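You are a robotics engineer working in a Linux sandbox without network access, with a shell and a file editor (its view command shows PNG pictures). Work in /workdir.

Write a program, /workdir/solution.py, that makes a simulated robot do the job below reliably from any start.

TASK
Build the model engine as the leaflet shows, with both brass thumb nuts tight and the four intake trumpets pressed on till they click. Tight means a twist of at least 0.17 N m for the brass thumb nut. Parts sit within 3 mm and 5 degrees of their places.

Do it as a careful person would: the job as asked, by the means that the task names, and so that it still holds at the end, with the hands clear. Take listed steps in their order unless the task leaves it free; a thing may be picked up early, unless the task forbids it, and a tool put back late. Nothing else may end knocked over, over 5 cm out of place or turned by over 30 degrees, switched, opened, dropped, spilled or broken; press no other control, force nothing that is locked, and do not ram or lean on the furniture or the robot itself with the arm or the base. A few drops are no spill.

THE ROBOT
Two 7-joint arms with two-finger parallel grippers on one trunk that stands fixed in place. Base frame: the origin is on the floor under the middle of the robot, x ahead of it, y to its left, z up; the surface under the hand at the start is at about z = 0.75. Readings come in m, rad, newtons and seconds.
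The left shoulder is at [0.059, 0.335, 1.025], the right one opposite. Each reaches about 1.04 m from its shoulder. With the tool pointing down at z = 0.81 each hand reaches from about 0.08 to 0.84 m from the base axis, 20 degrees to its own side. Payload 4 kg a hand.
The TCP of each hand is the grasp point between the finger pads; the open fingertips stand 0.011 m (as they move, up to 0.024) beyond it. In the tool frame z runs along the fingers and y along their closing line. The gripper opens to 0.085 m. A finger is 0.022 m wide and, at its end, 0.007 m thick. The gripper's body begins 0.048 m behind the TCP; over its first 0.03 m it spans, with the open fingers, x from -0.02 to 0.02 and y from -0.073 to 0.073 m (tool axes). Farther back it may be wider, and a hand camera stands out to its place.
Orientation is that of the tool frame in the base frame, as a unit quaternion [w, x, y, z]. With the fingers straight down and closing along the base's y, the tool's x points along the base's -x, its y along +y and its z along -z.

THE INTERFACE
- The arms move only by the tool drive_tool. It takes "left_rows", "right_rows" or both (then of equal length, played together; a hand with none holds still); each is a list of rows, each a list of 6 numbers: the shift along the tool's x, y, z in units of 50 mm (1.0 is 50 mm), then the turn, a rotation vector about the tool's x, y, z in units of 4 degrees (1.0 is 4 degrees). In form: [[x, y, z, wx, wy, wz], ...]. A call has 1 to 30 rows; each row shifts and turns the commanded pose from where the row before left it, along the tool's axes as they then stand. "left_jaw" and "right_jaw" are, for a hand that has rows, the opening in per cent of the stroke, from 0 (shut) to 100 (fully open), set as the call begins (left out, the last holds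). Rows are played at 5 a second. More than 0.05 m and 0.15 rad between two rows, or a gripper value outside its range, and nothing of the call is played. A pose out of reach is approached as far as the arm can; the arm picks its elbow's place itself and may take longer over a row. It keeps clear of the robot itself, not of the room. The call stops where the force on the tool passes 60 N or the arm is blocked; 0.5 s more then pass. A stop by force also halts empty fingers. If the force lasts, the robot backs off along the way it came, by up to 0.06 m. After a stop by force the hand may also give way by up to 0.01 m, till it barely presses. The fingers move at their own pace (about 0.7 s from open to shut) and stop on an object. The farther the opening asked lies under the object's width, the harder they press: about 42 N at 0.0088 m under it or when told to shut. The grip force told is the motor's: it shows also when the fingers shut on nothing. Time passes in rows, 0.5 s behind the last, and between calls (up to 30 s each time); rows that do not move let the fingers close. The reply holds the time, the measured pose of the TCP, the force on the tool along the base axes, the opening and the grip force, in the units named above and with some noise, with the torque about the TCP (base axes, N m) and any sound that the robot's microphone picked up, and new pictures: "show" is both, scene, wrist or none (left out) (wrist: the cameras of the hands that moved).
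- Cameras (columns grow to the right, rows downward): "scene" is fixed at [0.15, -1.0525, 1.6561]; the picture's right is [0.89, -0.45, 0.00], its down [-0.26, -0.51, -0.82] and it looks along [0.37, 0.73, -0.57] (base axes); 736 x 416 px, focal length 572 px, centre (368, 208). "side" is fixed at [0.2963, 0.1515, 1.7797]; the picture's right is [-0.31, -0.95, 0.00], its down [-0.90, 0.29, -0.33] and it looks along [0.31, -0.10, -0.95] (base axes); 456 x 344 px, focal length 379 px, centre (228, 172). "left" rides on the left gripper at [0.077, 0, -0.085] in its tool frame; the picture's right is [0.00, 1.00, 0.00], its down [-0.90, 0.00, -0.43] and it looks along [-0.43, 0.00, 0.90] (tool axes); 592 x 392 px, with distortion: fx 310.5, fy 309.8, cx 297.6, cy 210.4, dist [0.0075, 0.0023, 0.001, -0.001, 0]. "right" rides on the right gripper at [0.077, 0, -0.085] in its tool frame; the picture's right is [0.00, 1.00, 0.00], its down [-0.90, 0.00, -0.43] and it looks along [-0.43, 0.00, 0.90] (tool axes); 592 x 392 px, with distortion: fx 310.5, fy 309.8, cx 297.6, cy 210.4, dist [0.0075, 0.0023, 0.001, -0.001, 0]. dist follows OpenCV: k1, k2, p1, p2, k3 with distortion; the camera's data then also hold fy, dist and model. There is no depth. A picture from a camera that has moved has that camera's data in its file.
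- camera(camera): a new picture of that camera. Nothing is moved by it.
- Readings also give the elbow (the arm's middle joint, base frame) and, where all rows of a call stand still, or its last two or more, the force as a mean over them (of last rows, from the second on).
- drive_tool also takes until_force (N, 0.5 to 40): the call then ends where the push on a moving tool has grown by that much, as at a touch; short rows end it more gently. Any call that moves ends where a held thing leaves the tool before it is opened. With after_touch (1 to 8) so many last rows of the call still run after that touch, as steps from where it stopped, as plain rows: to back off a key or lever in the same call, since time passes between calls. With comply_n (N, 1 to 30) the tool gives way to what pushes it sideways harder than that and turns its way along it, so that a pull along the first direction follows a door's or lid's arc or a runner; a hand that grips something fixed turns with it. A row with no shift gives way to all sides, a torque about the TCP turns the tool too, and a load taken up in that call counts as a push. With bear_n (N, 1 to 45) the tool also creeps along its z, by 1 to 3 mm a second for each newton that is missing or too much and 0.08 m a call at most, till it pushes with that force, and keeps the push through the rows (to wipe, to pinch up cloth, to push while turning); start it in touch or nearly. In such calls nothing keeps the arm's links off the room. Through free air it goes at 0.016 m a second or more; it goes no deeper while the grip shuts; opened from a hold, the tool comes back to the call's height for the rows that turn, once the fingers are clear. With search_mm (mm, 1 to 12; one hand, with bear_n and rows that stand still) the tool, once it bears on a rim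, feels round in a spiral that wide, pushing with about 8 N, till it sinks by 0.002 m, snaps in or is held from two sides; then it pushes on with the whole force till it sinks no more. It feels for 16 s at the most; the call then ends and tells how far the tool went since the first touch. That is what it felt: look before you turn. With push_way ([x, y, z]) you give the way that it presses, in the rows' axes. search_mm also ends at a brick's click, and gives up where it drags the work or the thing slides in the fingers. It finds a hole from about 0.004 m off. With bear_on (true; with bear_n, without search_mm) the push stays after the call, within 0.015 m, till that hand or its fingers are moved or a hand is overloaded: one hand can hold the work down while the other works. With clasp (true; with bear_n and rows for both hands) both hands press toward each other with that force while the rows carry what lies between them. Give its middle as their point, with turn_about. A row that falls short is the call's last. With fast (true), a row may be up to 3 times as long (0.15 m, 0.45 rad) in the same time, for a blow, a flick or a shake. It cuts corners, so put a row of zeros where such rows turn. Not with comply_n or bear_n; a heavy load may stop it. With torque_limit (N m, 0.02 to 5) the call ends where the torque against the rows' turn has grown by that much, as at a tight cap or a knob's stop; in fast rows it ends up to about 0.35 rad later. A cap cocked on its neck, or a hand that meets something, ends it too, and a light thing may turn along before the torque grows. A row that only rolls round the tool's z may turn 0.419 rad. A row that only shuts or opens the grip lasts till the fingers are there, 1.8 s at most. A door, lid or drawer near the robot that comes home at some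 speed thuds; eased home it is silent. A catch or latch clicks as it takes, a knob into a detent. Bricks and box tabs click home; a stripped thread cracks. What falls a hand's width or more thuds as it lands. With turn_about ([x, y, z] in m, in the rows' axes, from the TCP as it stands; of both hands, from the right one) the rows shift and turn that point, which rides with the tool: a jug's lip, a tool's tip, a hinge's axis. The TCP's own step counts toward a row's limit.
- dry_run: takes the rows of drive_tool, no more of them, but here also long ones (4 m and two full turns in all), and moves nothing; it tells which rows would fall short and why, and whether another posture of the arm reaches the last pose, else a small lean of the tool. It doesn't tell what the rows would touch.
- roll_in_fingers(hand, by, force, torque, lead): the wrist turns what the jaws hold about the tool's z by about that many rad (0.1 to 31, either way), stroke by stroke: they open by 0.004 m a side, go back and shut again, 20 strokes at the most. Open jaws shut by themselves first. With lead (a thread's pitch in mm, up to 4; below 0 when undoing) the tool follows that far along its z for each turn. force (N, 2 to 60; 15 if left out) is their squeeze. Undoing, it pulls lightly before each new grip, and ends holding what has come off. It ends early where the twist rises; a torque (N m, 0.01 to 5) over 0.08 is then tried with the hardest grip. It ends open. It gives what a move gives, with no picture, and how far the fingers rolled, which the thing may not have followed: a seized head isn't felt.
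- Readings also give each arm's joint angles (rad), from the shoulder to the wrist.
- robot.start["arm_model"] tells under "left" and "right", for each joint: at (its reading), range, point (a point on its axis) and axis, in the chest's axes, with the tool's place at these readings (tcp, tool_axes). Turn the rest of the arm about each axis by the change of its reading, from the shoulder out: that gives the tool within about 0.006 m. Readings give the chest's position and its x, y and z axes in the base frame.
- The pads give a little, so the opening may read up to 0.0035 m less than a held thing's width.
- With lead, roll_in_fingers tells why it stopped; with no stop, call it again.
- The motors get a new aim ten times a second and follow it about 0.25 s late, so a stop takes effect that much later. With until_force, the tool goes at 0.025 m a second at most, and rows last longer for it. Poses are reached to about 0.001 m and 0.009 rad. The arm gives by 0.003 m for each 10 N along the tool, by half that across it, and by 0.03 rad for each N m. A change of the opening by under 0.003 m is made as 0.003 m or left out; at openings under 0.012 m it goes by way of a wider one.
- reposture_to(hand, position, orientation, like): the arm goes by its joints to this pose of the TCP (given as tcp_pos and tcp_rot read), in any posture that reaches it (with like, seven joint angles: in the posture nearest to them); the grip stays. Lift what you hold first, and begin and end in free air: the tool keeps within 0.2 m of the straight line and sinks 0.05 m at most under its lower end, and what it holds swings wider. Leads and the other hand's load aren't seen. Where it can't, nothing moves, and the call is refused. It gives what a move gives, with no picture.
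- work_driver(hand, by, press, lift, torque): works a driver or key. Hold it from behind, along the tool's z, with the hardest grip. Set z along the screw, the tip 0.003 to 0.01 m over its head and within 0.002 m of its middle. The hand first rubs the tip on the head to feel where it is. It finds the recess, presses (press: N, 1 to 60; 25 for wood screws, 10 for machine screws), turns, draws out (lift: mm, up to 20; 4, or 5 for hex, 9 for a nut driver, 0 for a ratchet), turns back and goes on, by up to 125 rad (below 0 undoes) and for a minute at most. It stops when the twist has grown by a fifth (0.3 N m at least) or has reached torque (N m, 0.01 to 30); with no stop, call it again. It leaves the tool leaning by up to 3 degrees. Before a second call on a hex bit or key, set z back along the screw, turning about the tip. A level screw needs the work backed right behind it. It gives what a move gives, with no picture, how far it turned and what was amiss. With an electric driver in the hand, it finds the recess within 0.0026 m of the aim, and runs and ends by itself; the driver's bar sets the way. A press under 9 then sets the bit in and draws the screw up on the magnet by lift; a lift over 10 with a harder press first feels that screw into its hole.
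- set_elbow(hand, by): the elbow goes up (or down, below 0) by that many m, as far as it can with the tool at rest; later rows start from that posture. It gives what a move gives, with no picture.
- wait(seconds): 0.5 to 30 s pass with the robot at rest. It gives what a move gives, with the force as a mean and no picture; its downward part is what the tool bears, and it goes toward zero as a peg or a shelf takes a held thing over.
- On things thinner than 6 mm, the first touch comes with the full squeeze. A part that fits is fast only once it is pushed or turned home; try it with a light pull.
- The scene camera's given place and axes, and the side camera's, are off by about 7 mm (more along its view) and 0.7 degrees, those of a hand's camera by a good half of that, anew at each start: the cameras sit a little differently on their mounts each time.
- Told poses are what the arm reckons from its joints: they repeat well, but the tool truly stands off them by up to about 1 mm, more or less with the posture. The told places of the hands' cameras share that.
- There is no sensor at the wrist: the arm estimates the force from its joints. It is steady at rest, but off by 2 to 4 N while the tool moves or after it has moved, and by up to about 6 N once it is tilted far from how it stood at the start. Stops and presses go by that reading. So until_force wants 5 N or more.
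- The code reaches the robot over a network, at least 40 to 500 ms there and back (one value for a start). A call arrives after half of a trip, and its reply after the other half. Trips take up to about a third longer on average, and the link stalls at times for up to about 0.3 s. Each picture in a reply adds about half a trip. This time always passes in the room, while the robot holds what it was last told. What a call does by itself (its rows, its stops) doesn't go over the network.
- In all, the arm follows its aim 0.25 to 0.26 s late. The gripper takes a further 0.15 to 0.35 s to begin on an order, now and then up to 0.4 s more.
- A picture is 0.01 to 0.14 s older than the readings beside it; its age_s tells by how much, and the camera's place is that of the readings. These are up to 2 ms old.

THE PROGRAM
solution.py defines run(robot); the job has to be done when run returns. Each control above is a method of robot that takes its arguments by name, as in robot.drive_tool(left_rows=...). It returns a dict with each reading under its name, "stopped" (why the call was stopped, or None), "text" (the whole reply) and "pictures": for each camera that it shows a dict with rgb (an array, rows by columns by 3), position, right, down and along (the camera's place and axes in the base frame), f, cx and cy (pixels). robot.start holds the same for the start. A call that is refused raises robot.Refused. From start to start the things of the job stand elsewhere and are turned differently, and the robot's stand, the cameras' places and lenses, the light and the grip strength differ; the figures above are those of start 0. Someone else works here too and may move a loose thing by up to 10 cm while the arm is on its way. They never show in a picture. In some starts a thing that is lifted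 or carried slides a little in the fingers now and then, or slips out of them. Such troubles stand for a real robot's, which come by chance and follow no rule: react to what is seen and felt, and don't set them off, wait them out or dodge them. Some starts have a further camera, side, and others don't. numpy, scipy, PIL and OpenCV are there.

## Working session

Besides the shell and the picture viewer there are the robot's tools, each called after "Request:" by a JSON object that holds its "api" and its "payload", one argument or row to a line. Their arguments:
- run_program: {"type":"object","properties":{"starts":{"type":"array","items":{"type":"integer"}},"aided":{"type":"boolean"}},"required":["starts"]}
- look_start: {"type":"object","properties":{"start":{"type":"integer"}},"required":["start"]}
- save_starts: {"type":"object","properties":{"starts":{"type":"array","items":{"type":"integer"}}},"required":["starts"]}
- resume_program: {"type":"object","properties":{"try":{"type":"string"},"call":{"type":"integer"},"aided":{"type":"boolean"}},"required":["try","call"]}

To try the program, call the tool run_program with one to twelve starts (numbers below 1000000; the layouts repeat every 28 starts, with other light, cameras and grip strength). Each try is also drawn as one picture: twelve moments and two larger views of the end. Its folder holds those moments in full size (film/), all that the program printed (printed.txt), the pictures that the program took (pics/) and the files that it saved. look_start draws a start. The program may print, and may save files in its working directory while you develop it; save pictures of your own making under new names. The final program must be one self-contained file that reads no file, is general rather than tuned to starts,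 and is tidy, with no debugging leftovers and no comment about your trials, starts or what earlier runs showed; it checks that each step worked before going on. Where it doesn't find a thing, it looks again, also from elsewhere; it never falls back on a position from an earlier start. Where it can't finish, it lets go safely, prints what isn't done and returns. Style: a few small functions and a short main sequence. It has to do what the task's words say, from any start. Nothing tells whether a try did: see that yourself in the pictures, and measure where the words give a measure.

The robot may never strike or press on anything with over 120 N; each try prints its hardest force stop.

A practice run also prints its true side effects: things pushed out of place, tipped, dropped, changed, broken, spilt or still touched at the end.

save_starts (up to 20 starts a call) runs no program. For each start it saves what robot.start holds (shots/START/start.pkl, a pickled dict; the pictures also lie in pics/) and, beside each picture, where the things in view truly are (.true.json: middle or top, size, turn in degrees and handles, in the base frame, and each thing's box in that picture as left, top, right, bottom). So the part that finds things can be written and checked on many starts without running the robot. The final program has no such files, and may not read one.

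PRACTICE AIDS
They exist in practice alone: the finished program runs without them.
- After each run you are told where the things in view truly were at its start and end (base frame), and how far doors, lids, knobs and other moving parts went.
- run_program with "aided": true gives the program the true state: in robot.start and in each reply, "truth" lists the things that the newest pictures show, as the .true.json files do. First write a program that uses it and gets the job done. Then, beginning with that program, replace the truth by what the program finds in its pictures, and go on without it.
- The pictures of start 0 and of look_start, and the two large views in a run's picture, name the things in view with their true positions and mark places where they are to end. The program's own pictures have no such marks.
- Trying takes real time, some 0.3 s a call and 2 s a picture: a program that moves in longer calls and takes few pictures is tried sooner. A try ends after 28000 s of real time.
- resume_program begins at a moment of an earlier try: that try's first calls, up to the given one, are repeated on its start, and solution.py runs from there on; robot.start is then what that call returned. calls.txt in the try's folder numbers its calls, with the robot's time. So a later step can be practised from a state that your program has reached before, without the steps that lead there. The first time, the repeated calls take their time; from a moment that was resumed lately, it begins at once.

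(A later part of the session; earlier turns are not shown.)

View /workdir/view/a.png

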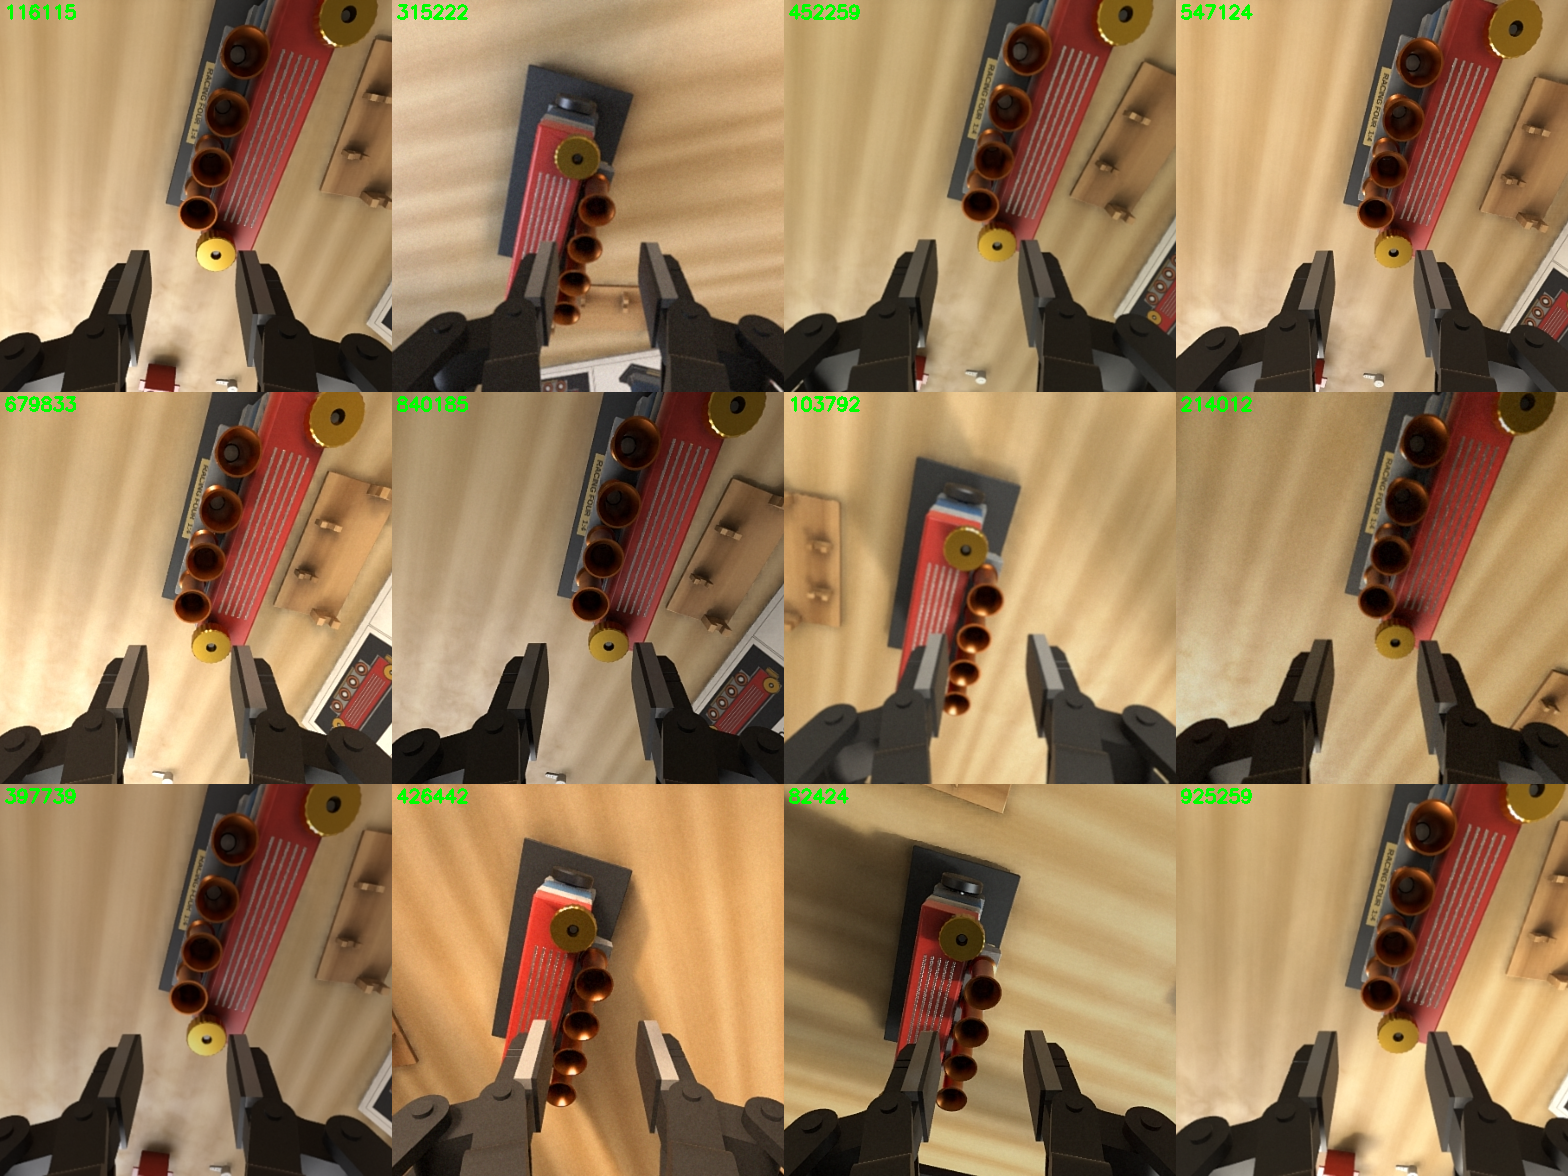

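View /workdir/view/b.png

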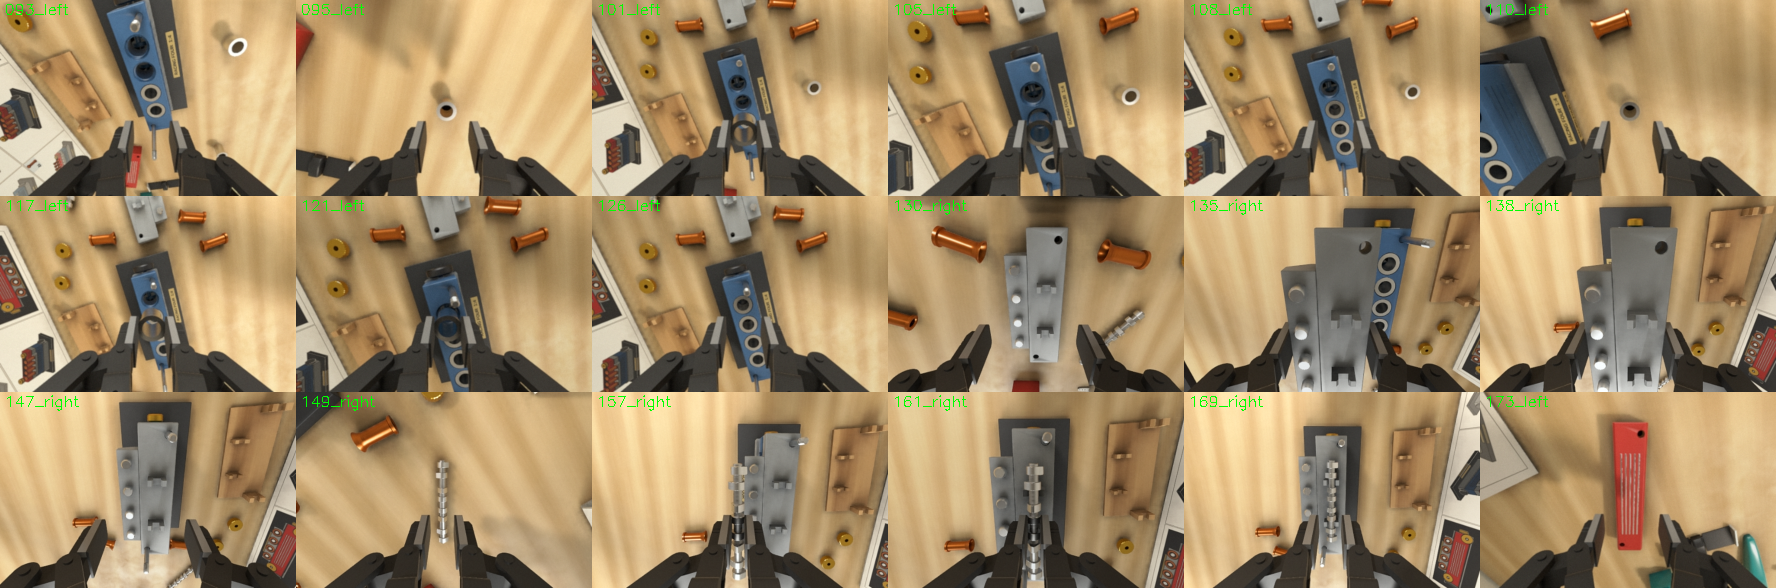

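```bash
cd /workdir/dev; python - <<'E'
import random
print([485850]+[28*random.randrange(100,35000)+k for k in (1,5,7,9,12)],[28*random.randrange(100,35000)+k for k in (16,18,19,23,10,15)])
E
cmp engine.py ../solution.py && echo same
```

```text
[485850, 280197, 916277, 291879, 188505, 162160] [204948, 802974, 448831, 818015, 722354, 876219]
same
```

Request:
{"api": "run_program", "payload": {
  "starts": [485850,280197,916277,291879,188505,162160]
}}

```text
start 485850: the program ran to its end; ended at 858 s after 251 calls; force stops 0; side effects: eng crank is still touched; picture: runs/046_start485850/film.png
truly, at the start (base frame, m): engine crankcase middle [0.6, -0.07, 0.82], turned -88.0 degrees; crankshaft middle [0.716, -0.128, 0.777], turned 91.0 degrees; cylinder block middle [0.459, 0.172, 0.77], turned 151.0 degrees; cylinder liner middle [0.774, 0.261, 0.764], turned -149.0 degrees; cylinder liner middle [0.578, 0.08, 0.764], turned 150.0 degrees; cylinder liner middle [0.642, 0.185, 0.764], turned -140.0 degrees; cylinder liner middle [0.671, 0.236, 0.764], turned -75.0 degrees; cylinder head middle [0.568, -0.317, 0.767], turned -104.0 degrees; camshaft middle [0.655, 0.093, 0.757], turned 142.0 degrees; cam cover middle [0.448, -0.041, 0.762], turned -98.0 degrees; brass thumb nut middle [0.703, -0.444, 0.757], turned -74.0 degrees; brass thumb nut middle [0.702, -0.295, 0.757], turned 74.0 degrees; intake trumpet middle [0.495, -0.185, 0.76], turned 66.0 degrees; intake trumpet middle [0.811, -0.37, 0.76], turned 148.0 degrees; intake trumpet middle [0.696, -0.347, 0.76], turned -133.0 degrees; intake trumpet middle [0.757, -0.335, 0.76], turned -44.0 degrees
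truly, at the end (base frame, m): engine crankcase middle [0.601, -0.069, 0.82], turned -89.0 degrees; crankshaft middle [0.715, -0.133, 0.804], turned 91.0 degrees; cylinder block middle [0.459, 0.172, 0.77], turned 151.0 degrees; cylinder liner middle [0.774, 0.261, 0.764], turned -149.0 degrees; cylinder liner middle [0.578, 0.08, 0.764], turned 150.0 degrees; cylinder liner middle [0.642, 0.185, 0.764], turned -140.0 degrees; cylinder liner middle [0.671, 0.236, 0.764], turned -75.0 degrees; cylinder head middle [0.568, -0.317, 0.767], turned -104.0 degrees; camshaft middle [0.655, 0.093, 0.757], turned 142.0 degrees; cam cover middle [0.448, -0.041, 0.762], turned -98.0 degrees; brass thumb nut middle [0.702, -0.295, 0.757], turned 74.0 degrees; intake trumpet middle [0.495, -0.185, 0.76], turned 66.0 degrees; intake trumpet middle [0.811, -0.37, 0.76], turned 148.0 degrees; intake trumpet middle [0.696, -0.347, 0.76], turned -133.0 degrees; intake trumpet middle [0.757, -0.335, 0.76], turned -44.0 degrees; wooden shaft rest middle [0.723, -0.105, 0.803], turned -100.0 degrees
Trouble: the crankshaft is jammed on its rest
Trouble: the crankshaft met something on its way down
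Trouble: the crankshaft is jammed on its rest
Trouble: the right hand did not get where it was sent
Trouble: the crankshaft met something as it was put down
Trouble: the crankshaft met something as it was put down
Trouble: the crankshaft met something as it was put down
Not done: crankshaft, cylinder block, cylinder liner, cylinder liner, cylinder liner, cylinder liner, cylinder head, camshaft, cam cover, thumb nut, thumb nut, intake trumpet, intake trumpet, intake trumpet, intake trumpet

start 280197: the program ran to its end; ended at 1042 s after 395 calls; force stops 0; side effects: none; picture: runs/046_start280197/film.png
truly, at the start (base frame, m): engine crankcase middle [0.595, 0.12, 0.82], turned -90.0 degrees; crankshaft middle [0.746, 0.11, 0.775], turned -82.0 degrees; cylinder block middle [0.554, 0.391, 0.77], turned 159.0 degrees; cylinder liner middle [0.769, 0.399, 0.764], turned 56.0 degrees; cylinder liner middle [0.738, 0.245, 0.764], turned -88.0 degrees; cylinder liner middle [0.599, 0.298, 0.764], turned -89.0 degrees; cylinder liner middle [0.422, 0.084, 0.764], turned 61.0 degrees; cylinder head middle [0.514, -0.099, 0.767], turned -89.0 degrees; camshaft middle [0.481, 0.194, 0.757], turned 151.0 degrees; cam cover middle [0.686, 0.324, 0.762], turned -95.0 degrees; brass thumb nut middle [0.673, -0.006, 0.757], turned 169.0 degrees; brass thumb nut middle [0.719, -0.051, 0.757], turned -6.0 degrees; intake trumpet middle [0.711, -0.137, 0.76], turned -84.0 degrees; intake trumpet middle [0.816, -0.164, 0.76], turned 159.0 degrees; intake trumpet middle [0.584, -0.038, 0.76], turned 5.0 degrees; intake trumpet middle [0.74, -0.192, 0.76], turned 90.0 degrees
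truly, at the end (base frame, m): engine crankcase middle [0.595, 0.12, 0.82], turned -90.0 degrees; crankshaft middle [0.594, 0.119, 0.789], turned -90.0 degrees; cylinder block middle [0.594, 0.12, 0.814], turned 90.0 degrees; cylinder liner middle [0.594, 0.078, 0.82], turned 23.0 degrees; cylinder liner middle [0.594, 0.106, 0.82], turned -118.0 degrees; cylinder liner middle [0.594, 0.134, 0.82], turned -90.0 degrees; cylinder liner middle [0.594, 0.162, 0.82], turned 60.0 degrees; cylinder head middle [0.583, 0.12, 0.85], turned -90.0 degrees; camshaft middle [0.594, 0.121, 0.864], turned -90.0 degrees; cam cover middle [0.594, 0.12, 0.866], turned -90.0 degrees; brass thumb nut middle [0.605, 0.188, 0.885], turned 135.0 degrees; brass thumb nut middle [0.584, 0.052, 0.885], turned -18.0 degrees; intake trumpet middle [0.565, 0.134, 0.875], turned -15.0 degrees; intake trumpet middle [0.565, 0.078, 0.875], turned -149.0 degrees; intake trumpet middle [0.565, 0.162, 0.875], turned 32.0 degrees; intake trumpet middle [0.565, 0.106, 0.875], turned -134.0 degrees
The engine is built.

start 916277: the program ran to its end; ended at 1175 s after 398 calls; force stops 0; side effects: none; picture: runs/046_start916277/film.png
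truly, at the start (base frame, m): engine crankcase middle [0.603, -0.124, 0.82], turned -83.0 degrees; crankshaft middle [0.737, -0.08, 0.775], turned -90.0 degrees; cylinder block middle [0.593, 0.095, 0.77], turned -82.0 degrees; cylinder liner middle [0.444, 0.102, 0.764], turned -100.0 degrees; cylinder liner middle [0.517, 0.183, 0.764], turned -27.0 degrees; cylinder liner middle [0.519, 0.139, 0.764], turned 7.0 degrees; cylinder liner middle [0.767, 0.196, 0.764], turned 71.0 degrees; cylinder head middle [0.728, -0.402, 0.767], turned 83.0 degrees; camshaft middle [0.483, -0.075, 0.757], turned 61.0 degrees; cam cover middle [0.676, 0.094, 0.762], turned -93.0 degrees; brass thumb nut middle [0.386, -0.298, 0.757], turned -30.0 degrees; brass thumb nut middle [0.513, -0.281, 0.757], turned -62.0 degrees; intake trumpet middle [0.411, -0.022, 0.76], turned -77.0 degrees; intake trumpet middle [0.682, -0.279, 0.76], turned -47.0 degrees; intake trumpet middle [0.61, -0.301, 0.76], turned 122.0 degrees; intake trumpet middle [0.738, -0.231, 0.76], turned 8.0 degrees
truly, at the end (base frame, m): engine crankcase middle [0.603, -0.124, 0.82], turned -83.0 degrees; crankshaft middle [0.603, -0.125, 0.789], turned -83.0 degrees; cylinder block middle [0.603, -0.124, 0.814], turned -83.0 degrees; cylinder liner middle [0.598, -0.082, 0.82], turned -126.0 degrees; cylinder liner middle [0.604, -0.138, 0.82], turned -45.0 degrees; cylinder liner middle [0.601, -0.11, 0.82], turned -38.0 degrees; cylinder liner middle [0.608, -0.166, 0.82], turned 57.0 degrees; cylinder head middle [0.592, -0.126, 0.85], turned -83.0 degrees; camshaft middle [0.603, -0.125, 0.864], turned 97.0 degrees; cam cover middle [0.603, -0.124, 0.866], turned -83.0 degrees; brass thumb nut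 middle [0.602, -0.193, 0.885], turned -60.0 degrees; brass thumb nut middle [0.605, -0.055, 0.885], turned -92.0 degrees; intake trumpet middle [0.576, -0.142, 0.875], turned -49.0 degrees; intake trumpet middle [0.572, -0.114, 0.875], turned -158.0 degrees; intake trumpet middle [0.579, -0.17, 0.875], turned -128.0 degrees; intake trumpet middle [0.569, -0.086, 0.875], turned -168.0 degrees
The engine is built.

start 291879: the program ran to its end; ended at 1074 s after 403 calls; force stops 0; side effects: none; picture: runs/046_start291879/film.png
truly, at the start (base frame, m): engine crankcase middle [0.595, 0.12, 0.82], turned -90.0 degrees; crankshaft middle [0.738, 0.094, 0.775], turned -93.0 degrees; cylinder block middle [0.463, 0.346, 0.77], turned -15.0 degrees; cylinder liner middle [0.761, 0.462, 0.764], turned -86.0 degrees; cylinder liner middle [0.612, 0.257, 0.764], turned 148.0 degrees; cylinder liner middle [0.462, 0.197, 0.764], turned -57.0 degrees; cylinder liner middle [0.596, 0.309, 0.764], turned -7.0 degrees; cylinder head middle [0.72, -0.191, 0.767], turned 176.0 degrees; camshaft middle [0.508, 0.01, 0.757], turned -83.0 degrees; cam cover middle [0.73, 0.305, 0.762], turned -87.0 degrees; brass thumb nut middle [0.724, -0.103, 0.757], turned -8.0 degrees; brass thumb nut middle [0.487, -0.076, 0.757], turned -127.0 degrees; intake trumpet middle [0.669, 0.256, 0.76], turned -55.0 degrees; intake trumpet middle [0.675, -0.017, 0.76], turned 110.0 degrees; intake trumpet middle [0.479, 0.118, 0.76], turned 38.0 degrees; intake trumpet middle [0.517, -0.144, 0.76], turned 134.0 degrees
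truly, at the end (base frame, m): engine crankcase middle [0.595, 0.12, 0.82], turned -90.0 degrees; crankshaft middle [0.595, 0.119, 0.789], turned -90.0 degrees; cylinder block middle [0.594, 0.12, 0.814], turned -90.0 degrees; cylinder liner middle [0.594, 0.078, 0.82], turned -173.0 degrees; cylinder liner middle [0.594, 0.106, 0.82], turned 136.0 degrees; cylinder liner middle [0.594, 0.162, 0.82], turned -76.0 degrees; cylinder liner middle [0.594, 0.134, 0.82], turned -13.0 degrees; cylinder head middle [0.584, 0.12, 0.85], turned -90.0 degrees; camshaft middle [0.594, 0.12, 0.864], turned -90.0 degrees; cam cover middle [0.594, 0.12, 0.866], turned -90.0 degrees; brass thumb nut middle [0.584, 0.052, 0.885], turned -17.0 degrees; brass thumb nut middle [0.605, 0.188, 0.885], turned -132.0 degrees; intake trumpet middle [0.565, 0.106, 0.875], turned 150.0 degrees; intake trumpet middle [0.565, 0.078, 0.875], turned -112.0 degrees; intake trumpet middle [0.565, 0.134, 0.875], turned -16.0 degrees; intake trumpet middle [0.565, 0.162, 0.875], turned -31.0 degrees
The engine is built.

start 188505: the program ran to its end; ended at 1602 s after 535 calls; force stops 0; side effects: none; picture: runs/046_start188505/film.png
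truly, at the start (base frame, m): engine crankcase middle [0.595, 0.07, 0.82], turned -90.0 degrees; crankshaft middle [0.737, 0.062, 0.775], turned -90.0 degrees; cylinder block middle [0.422, 0.061, 0.77], turned 94.0 degrees; cylinder liner middle [0.397, 0.184, 0.764], turned 20.0 degrees; cylinder liner middle [0.483, 0.155, 0.764], turned -65.0 degrees; cylinder liner middle [0.479, 0.256, 0.764], turned 67.0 degrees; cylinder liner middle [0.464, 0.375, 0.764], turned 38.0 degrees; cylinder head middle [0.558, -0.189, 0.767], turned -35.0 degrees; camshaft middle [0.67, 0.123, 0.757], turned -84.0 degrees; cam cover middle [0.67, 0.293, 0.762], turned -72.0 degrees; brass thumb nut middle [0.693, -0.076, 0.757], turned 12.0 degrees; brass thumb nut middle [0.683, -0.185, 0.757], turned 10.0 degrees; intake trumpet middle [0.545, 0.235, 0.76], turned 79.0 degrees; intake trumpet middle [0.482, -0.325, 0.76], turned -87.0 degrees; intake trumpet middle [0.749, -0.247, 0.76], turned -41.0 degrees; intake trumpet middle [0.752, -0.076, 0.76], turned -53.0 degrees
truly, at the end (base frame, m): engine crankcase middle [0.595, 0.07, 0.82], turned -90.0 degrees; crankshaft middle [0.594, 0.07, 0.789], turned -90.0 degrees; cylinder block middle [0.595, 0.07, 0.814], turned 90.0 degrees; cylinder liner middle [0.595, 0.113, 0.82], turned 8.0 degrees; cylinder liner middle [0.595, 0.056, 0.82], turned -74.0 degrees; cylinder liner middle [0.595, 0.028, 0.82], turned 49.0 degrees; cylinder liner middle [0.595, 0.084, 0.82], turned -15.0 degrees; cylinder head middle [0.585, 0.07, 0.85], turned -90.0 degrees; camshaft middle [0.595, 0.071, 0.864], turned -90.0 degrees; cam cover middle [0.595, 0.071, 0.866], turned -90.0 degrees; brass thumb nut middle [0.584, 0.002,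 0.885], turned -30.0 degrees; brass thumb nut middle [0.605, 0.138, 0.885], turned 7.0 degrees; intake trumpet middle [0.566, 0.056, 0.875], turned -16.0 degrees; intake trumpet middle [0.566, 0.084, 0.875], turned -16.0 degrees; intake trumpet middle [0.566, 0.112, 0.875], turned -147.0 degrees; intake trumpet middle [0.566, 0.028, 0.875], turned 43.0 degrees
Trouble: the hand met something on its way to the camshaft
Trouble: the hand met something on its way to the camshaft
Trouble: the camshaft slipped out of the fingers
Trouble: the camshaft slipped out of the fingers
Trouble: the left hand did not get where it was sent
The engine is built.

start 162160: the program ran to its end; ended at 1046 s after 396 calls; force stops 0; side effects: none; picture: runs/046_start162160/film.png
truly, at the start (base frame, m): engine crankcase middle [0.595, 0.02, 0.82], turned -90.0 degrees; crankshaft middle [0.744, 0.009, 0.775], turned -86.0 degrees; cylinder block middle [0.615, 0.261, 0.77], turned 59.0 degrees; cylinder liner middle [0.396, 0.093, 0.764], turned -34.0 degrees; cylinder liner middle [0.788, 0.339, 0.764], turned 32.0 degrees; cylinder liner middle [0.507, 0.023, 0.764], turned 103.0 degrees; cylinder liner middle [0.412, 0.282, 0.764], turned 167.0 degrees; cylinder head middle [0.469, -0.246, 0.767], turned -88.0 degrees; camshaft middle [0.684, -0.078, 0.757], turned -77.0 degrees; cam cover middle [0.722, 0.256, 0.762], turned -96.0 degrees; brass thumb nut middle [0.624, -0.118, 0.757], turned 106.0 degrees; brass thumb nut middle [0.748, -0.133, 0.757], turned 38.0 degrees; intake trumpet middle [0.483, -0.037, 0.76], turned -171.0 degrees; intake trumpet middle [0.521, -0.119, 0.76], turned -83.0 degrees; intake trumpet middle [0.668, -0.2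, 0.76], turned -81.0 degrees; intake trumpet middle [0.631, -0.277, 0.76], turned -80.0 degrees
truly, at the end (base frame, m): engine crankcase middle [0.595, 0.02, 0.82], turned -90.0 degrees; crankshaft middle [0.594, 0.02, 0.789], turned -90.0 degrees; cylinder block middle [0.595, 0.02, 0.814], turned 90.0 degrees; cylinder liner middle [0.595, 0.034, 0.82], turned -36.0 degrees; cylinder liner middle [0.595, -0.022, 0.82], turned -45.0 degrees; cylinder liner middle [0.595, 0.006, 0.82], turned 57.0 degrees; cylinder liner middle [0.595, 0.062, 0.82], turned 133.0 degrees; cylinder head middle [0.584, 0.02, 0.85], turned -90.0 degrees; camshaft middle [0.594, 0.02, 0.864], turned -90.0 degrees; cam cover middle [0.594, 0.02, 0.866], turned -90.0 degrees; brass thumb nut middle [0.605, 0.088, 0.885], turned 132.0 degrees; brass thumb nut middle [0.585, -0.048, 0.885], turned 29.0 degrees; intake trumpet middle [0.565, 0.062, 0.875], turned -133.0 degrees; intake trumpet middle [0.565, 0.006, 0.875], turned -16.0 degrees; intake trumpet middle [0.565, 0.034, 0.875], turned 150.0 degrees; intake trumpet middle [0.565, -0.022, 0.875], turned 175.0 degrees
The engine is built.
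```

```bash
cd /workdir/dev; cat > pp.py <<'E'
import cv2, numpy as np, glob, sys
def sheet(run,lo,hi,name='a',cols=4,f=.75):
    d=glob.glob('/workdir/runs/%s*'%run)[0]; fs=[x for x in sorted(glob.glob(d+'/pics/*t.png')) if lo<=int(x.split('/')[-1][:3])<=hi]
    ns=[x.split('/')[-1][:3] for x in fs]; fs=[x for x,n in zip(fs,ns) if ns.count(n)==1]; ims=[]
    for x in fs:
        im=cv2.resize(cv2.imread(x),None,fx=f,fy=f,interpolation=cv2.INTER_AREA); cv2.putText(im,x.split('/')[-1][:-4],(4,16),0,.6,(0,255,0),2); ims.append(im)
    ims+=[0*ims[0]]*(-len(ims)%cols)
    cv2.imwrite('/workdir/view/%s.png'%name, np.vstack([np.hstack(ims[i:i+cols]) for i in range(0,len(ims),cols)])); print(len(fs))
if __name__=='__main__': sheet(sys.argv[1],int(sys.argv[2]),int(sys.argv[3]),*sys.argv[4:5])
E
python pp.py 046_start485850 1 999 a; python pp.py 046_start188505 35 215 b
```

```text
22
29
```

View /workdir/view/a.png

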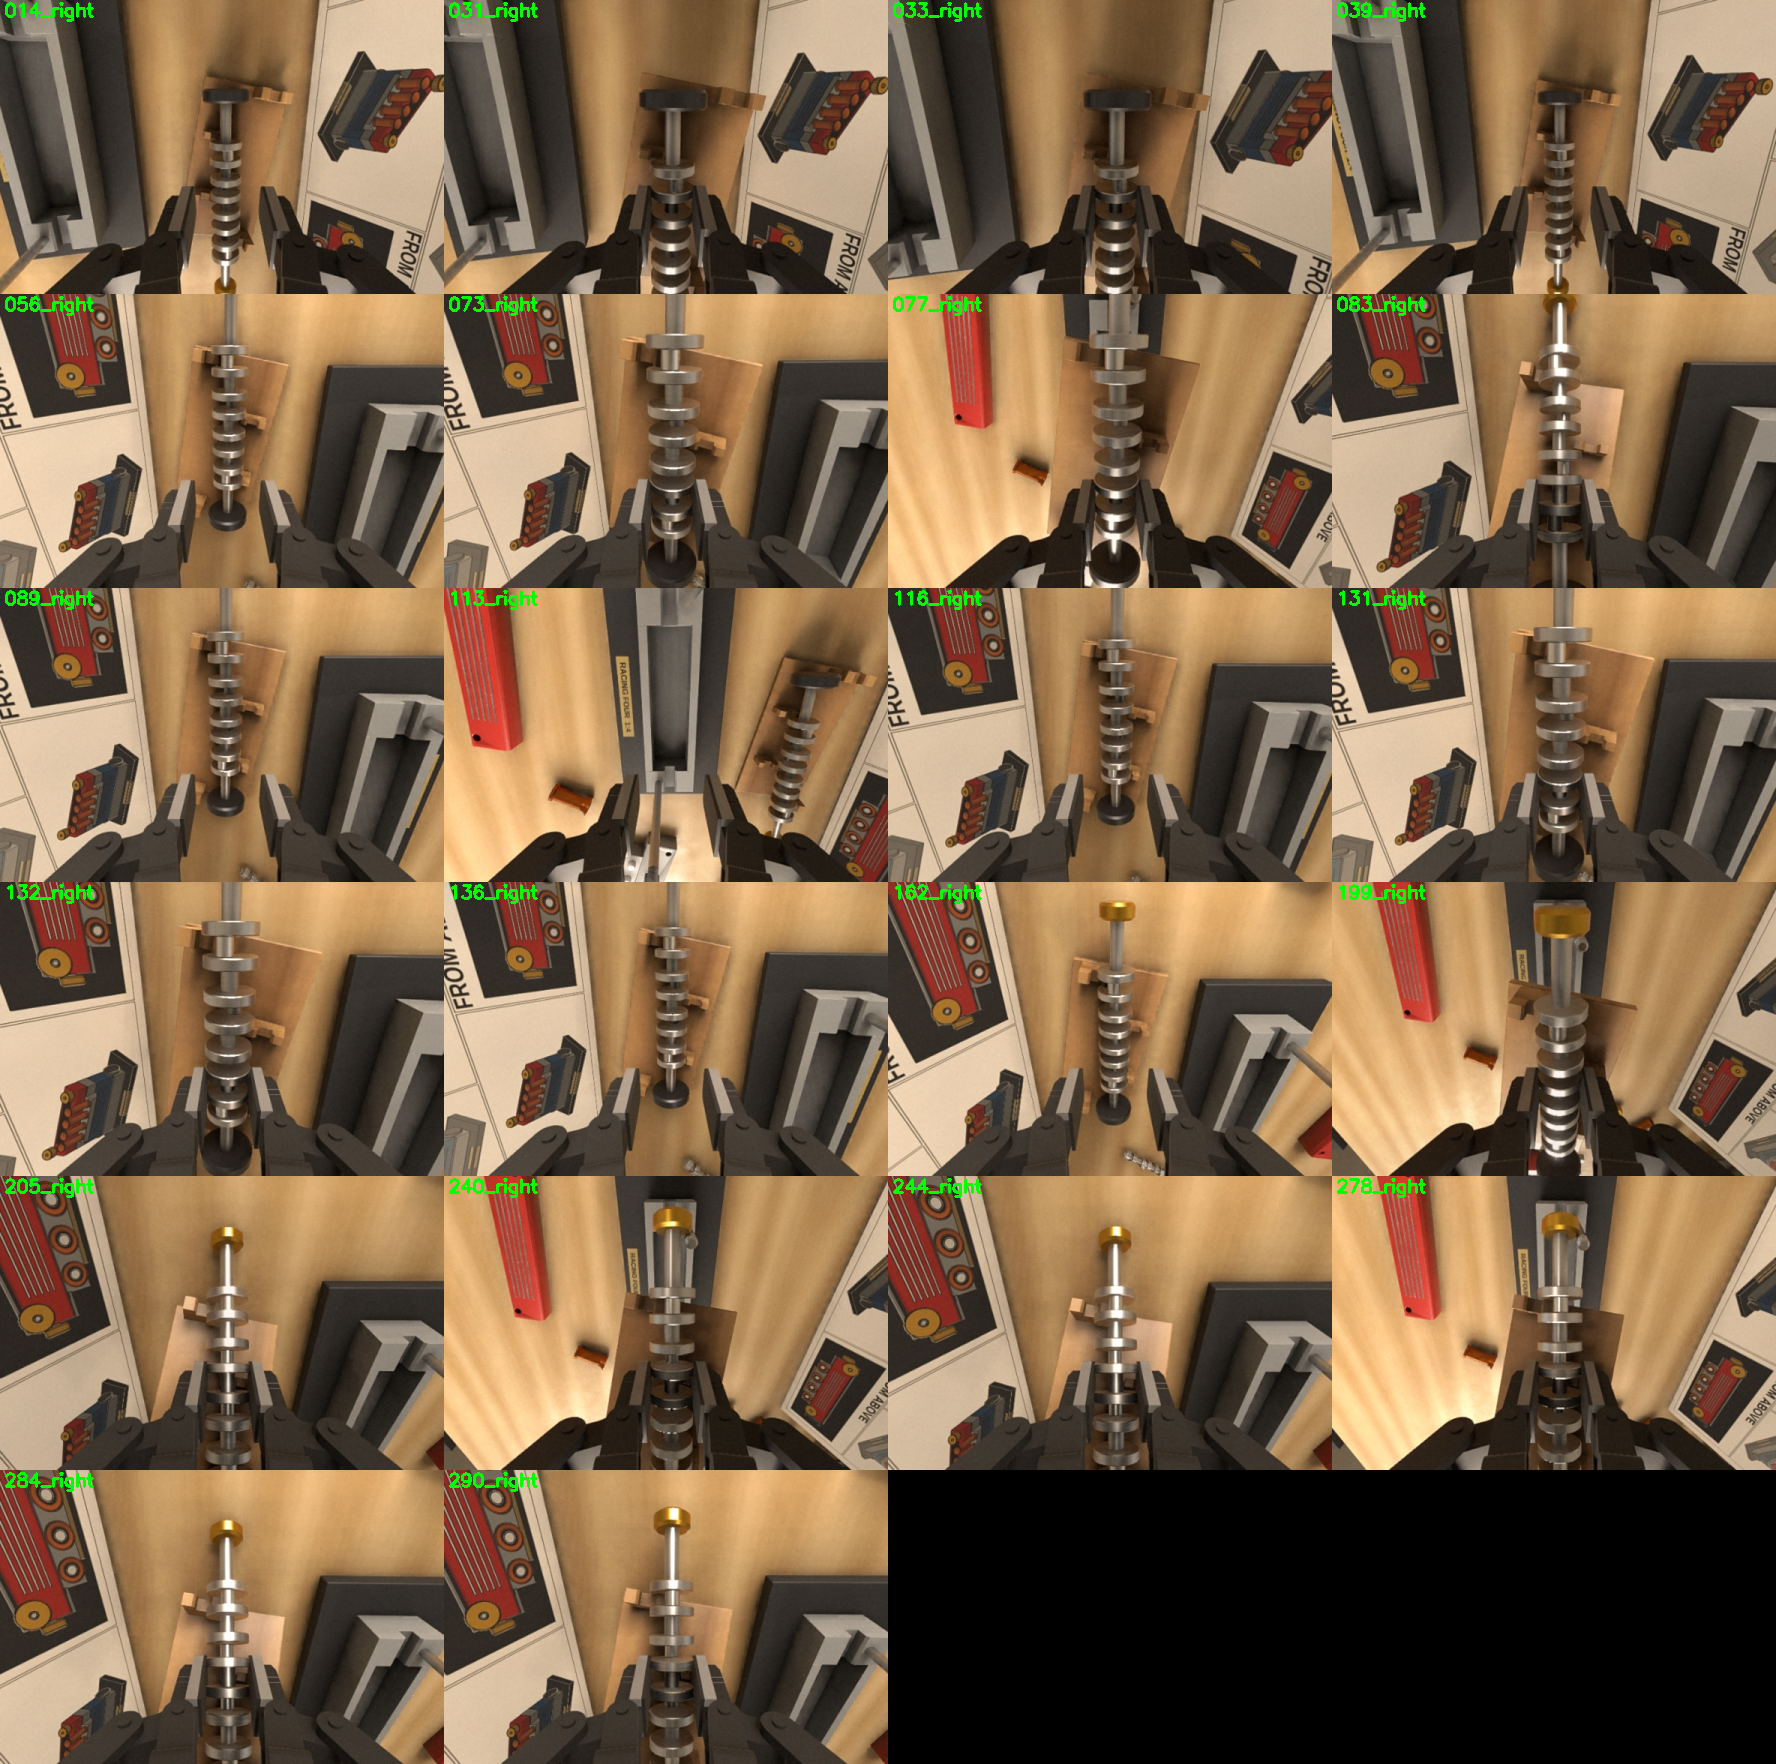

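View /workdir/view/b.png

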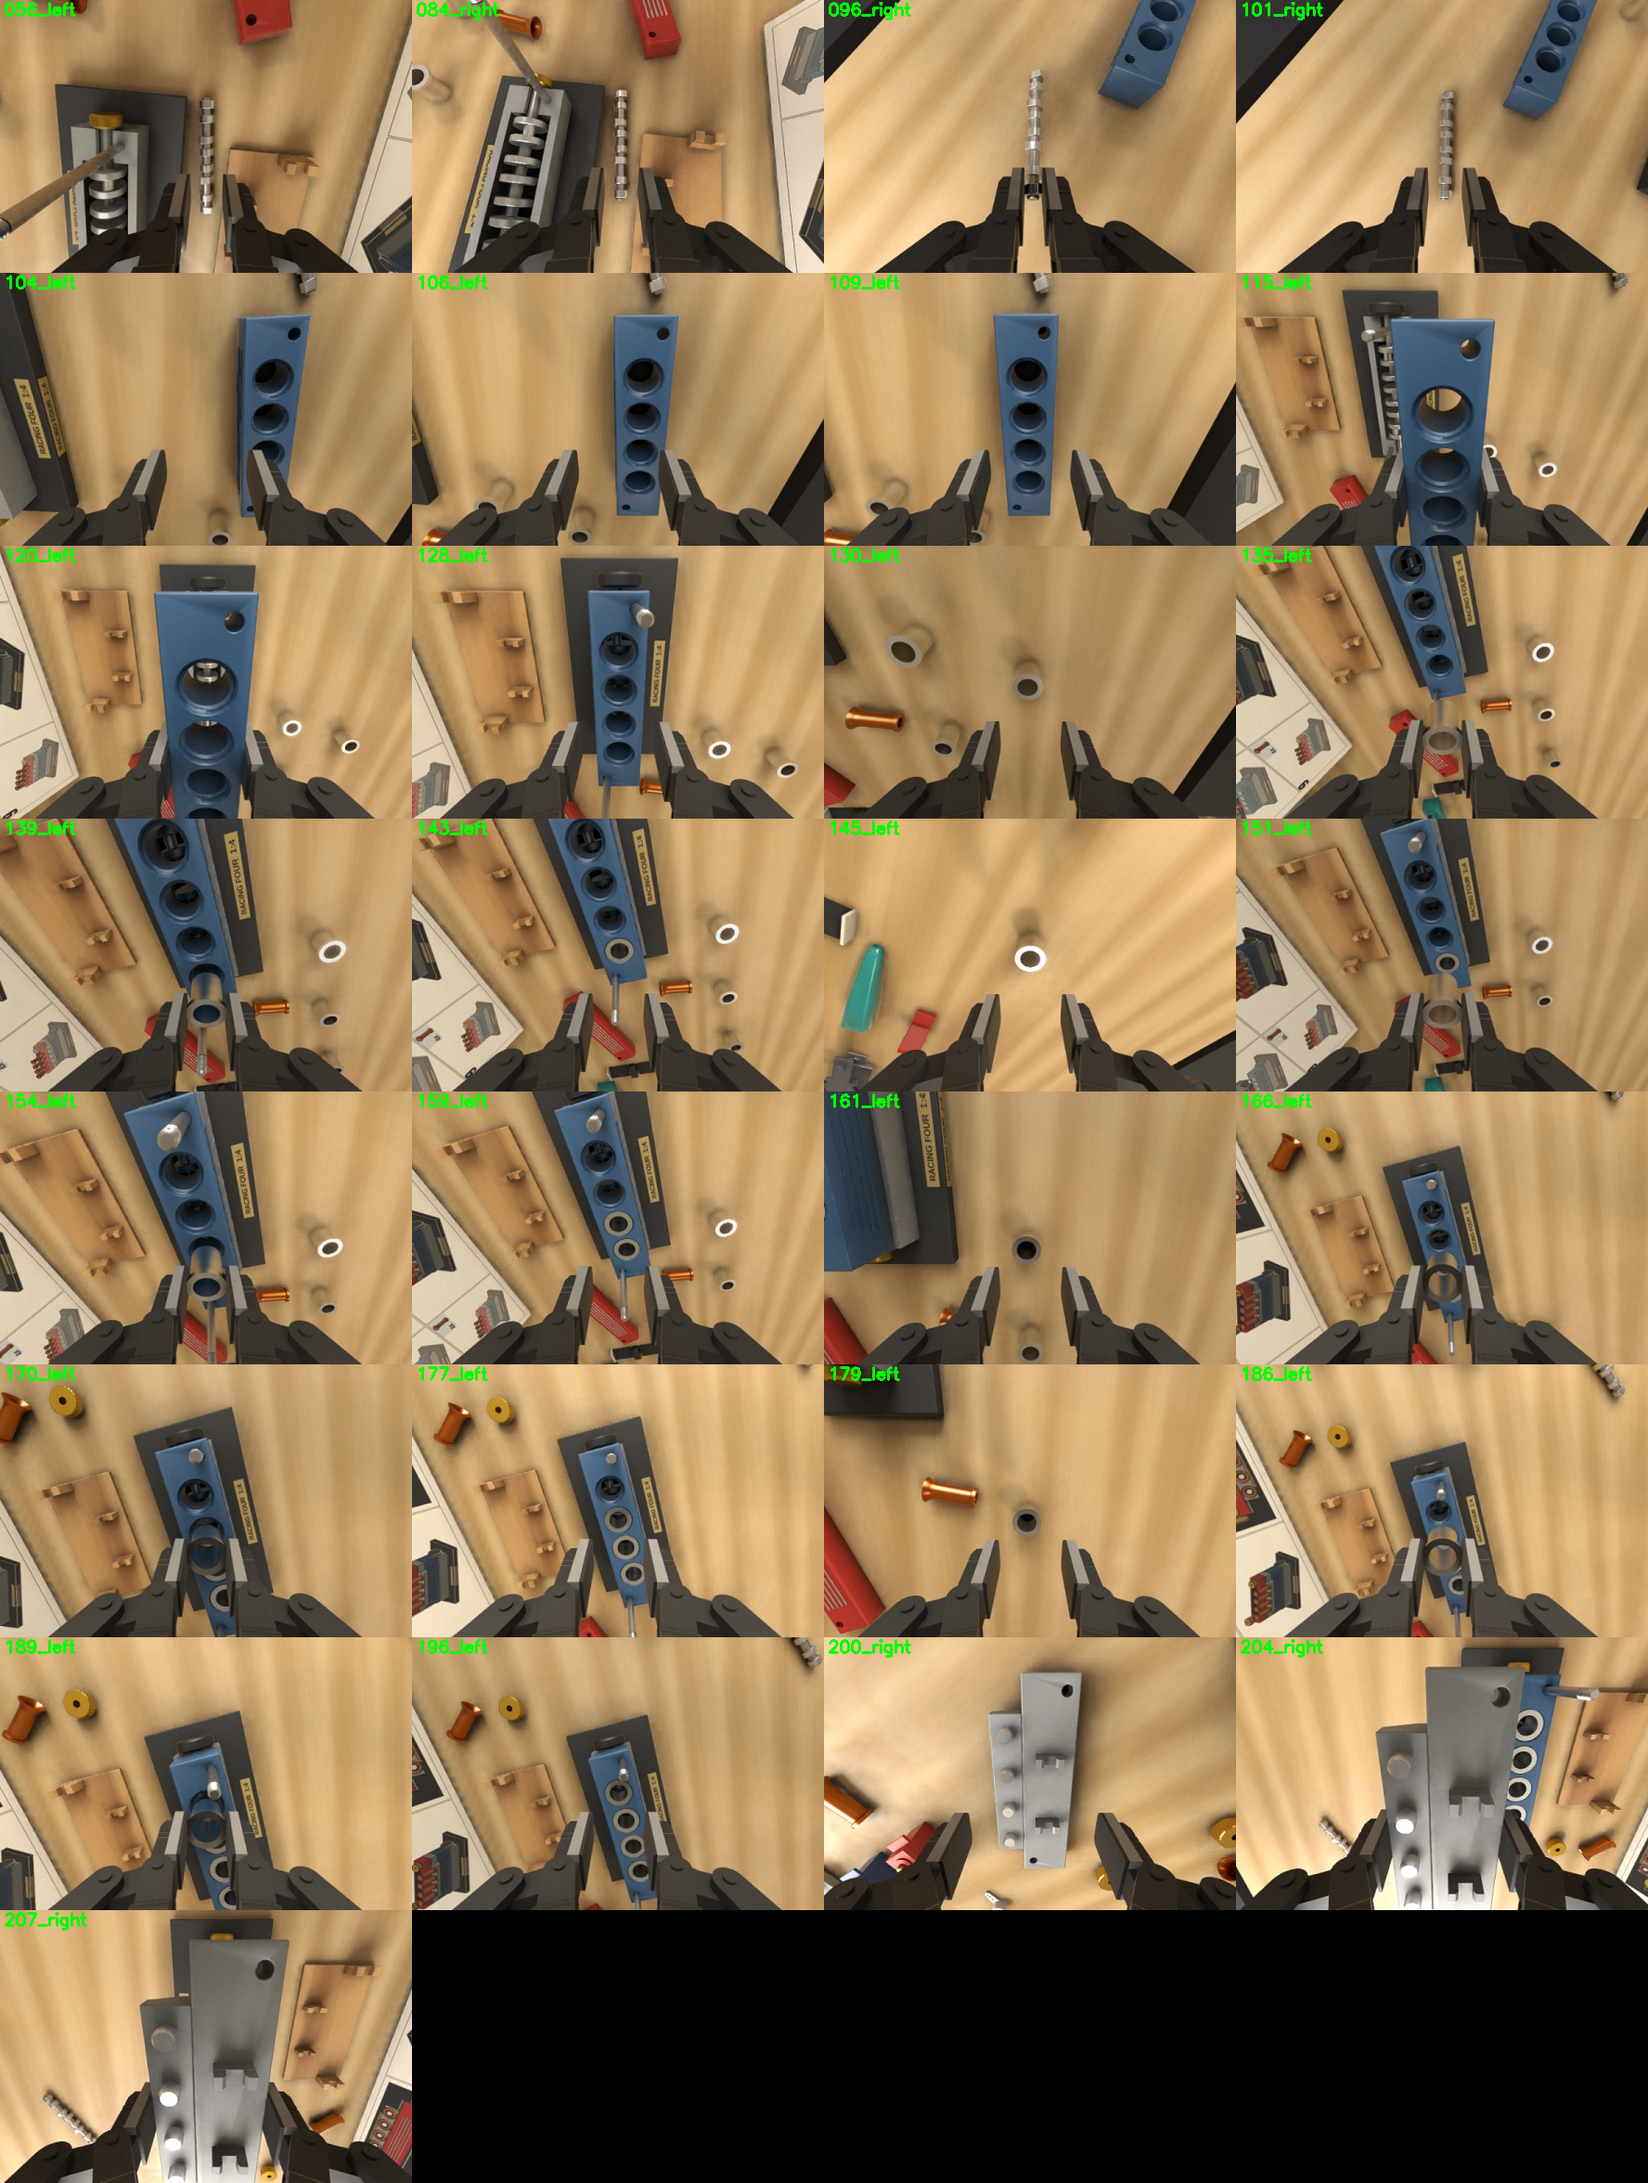

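```bash
cd /workdir/dev; python pp.py 046_start188505 215 370 b; ls ../runs/046_start188505/pics | grep png | awk -F_ '$1>=215 && $1<=380' | tr '\n' ' '
```

```text
26
216_right.png 219_left.png 225_left.png 229_left.png 229_right.png 230_left.png 230_right.png 231_left.png 231_right.png 232_left.png 232_right.png 233_left.png 233_right.png 234_left.png 234_right.png 237_left.png 239_left.png 246_left.png 250_left.png 250_right.png 252_left.png 252_right.png 253_left.png 253_right.png 254_left.png 254_right.png 255_left.png 255_right.png 256_left.png 256_right.png 259_left.png 259_right.png 260_left.png 260_right.png 261_left.png 261_right.png 262_left.png 262_right.png 263_left.png 263_right.png 264_left.png 264_right.png 267_left.png 270_left.png 274_left.png 274_right.png 275_left.png 275_right.png 276_left.png 276_right.png 277_left.png 277_right.png 278_left.png 278_right.png 280_left.png 280_right.png 283_left.png 283_right.png 284_left.png 284_right.png 285_left.png 285_right.png 286_left.png 286_right.png 287_left.png 287_right.png 288_left.png 288_right.png 292_right.png 297_right.png 301_right.png 304_left.png 311_left.png 314_left.png 319_left.png 321_left.png 328_left.png 332_left.png 337_left.png 340_right.png 345_right.png 349_right.png 353_left.png 358_left.png 361_left.png 365_left.png 376_left.png 379_right.png 
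```

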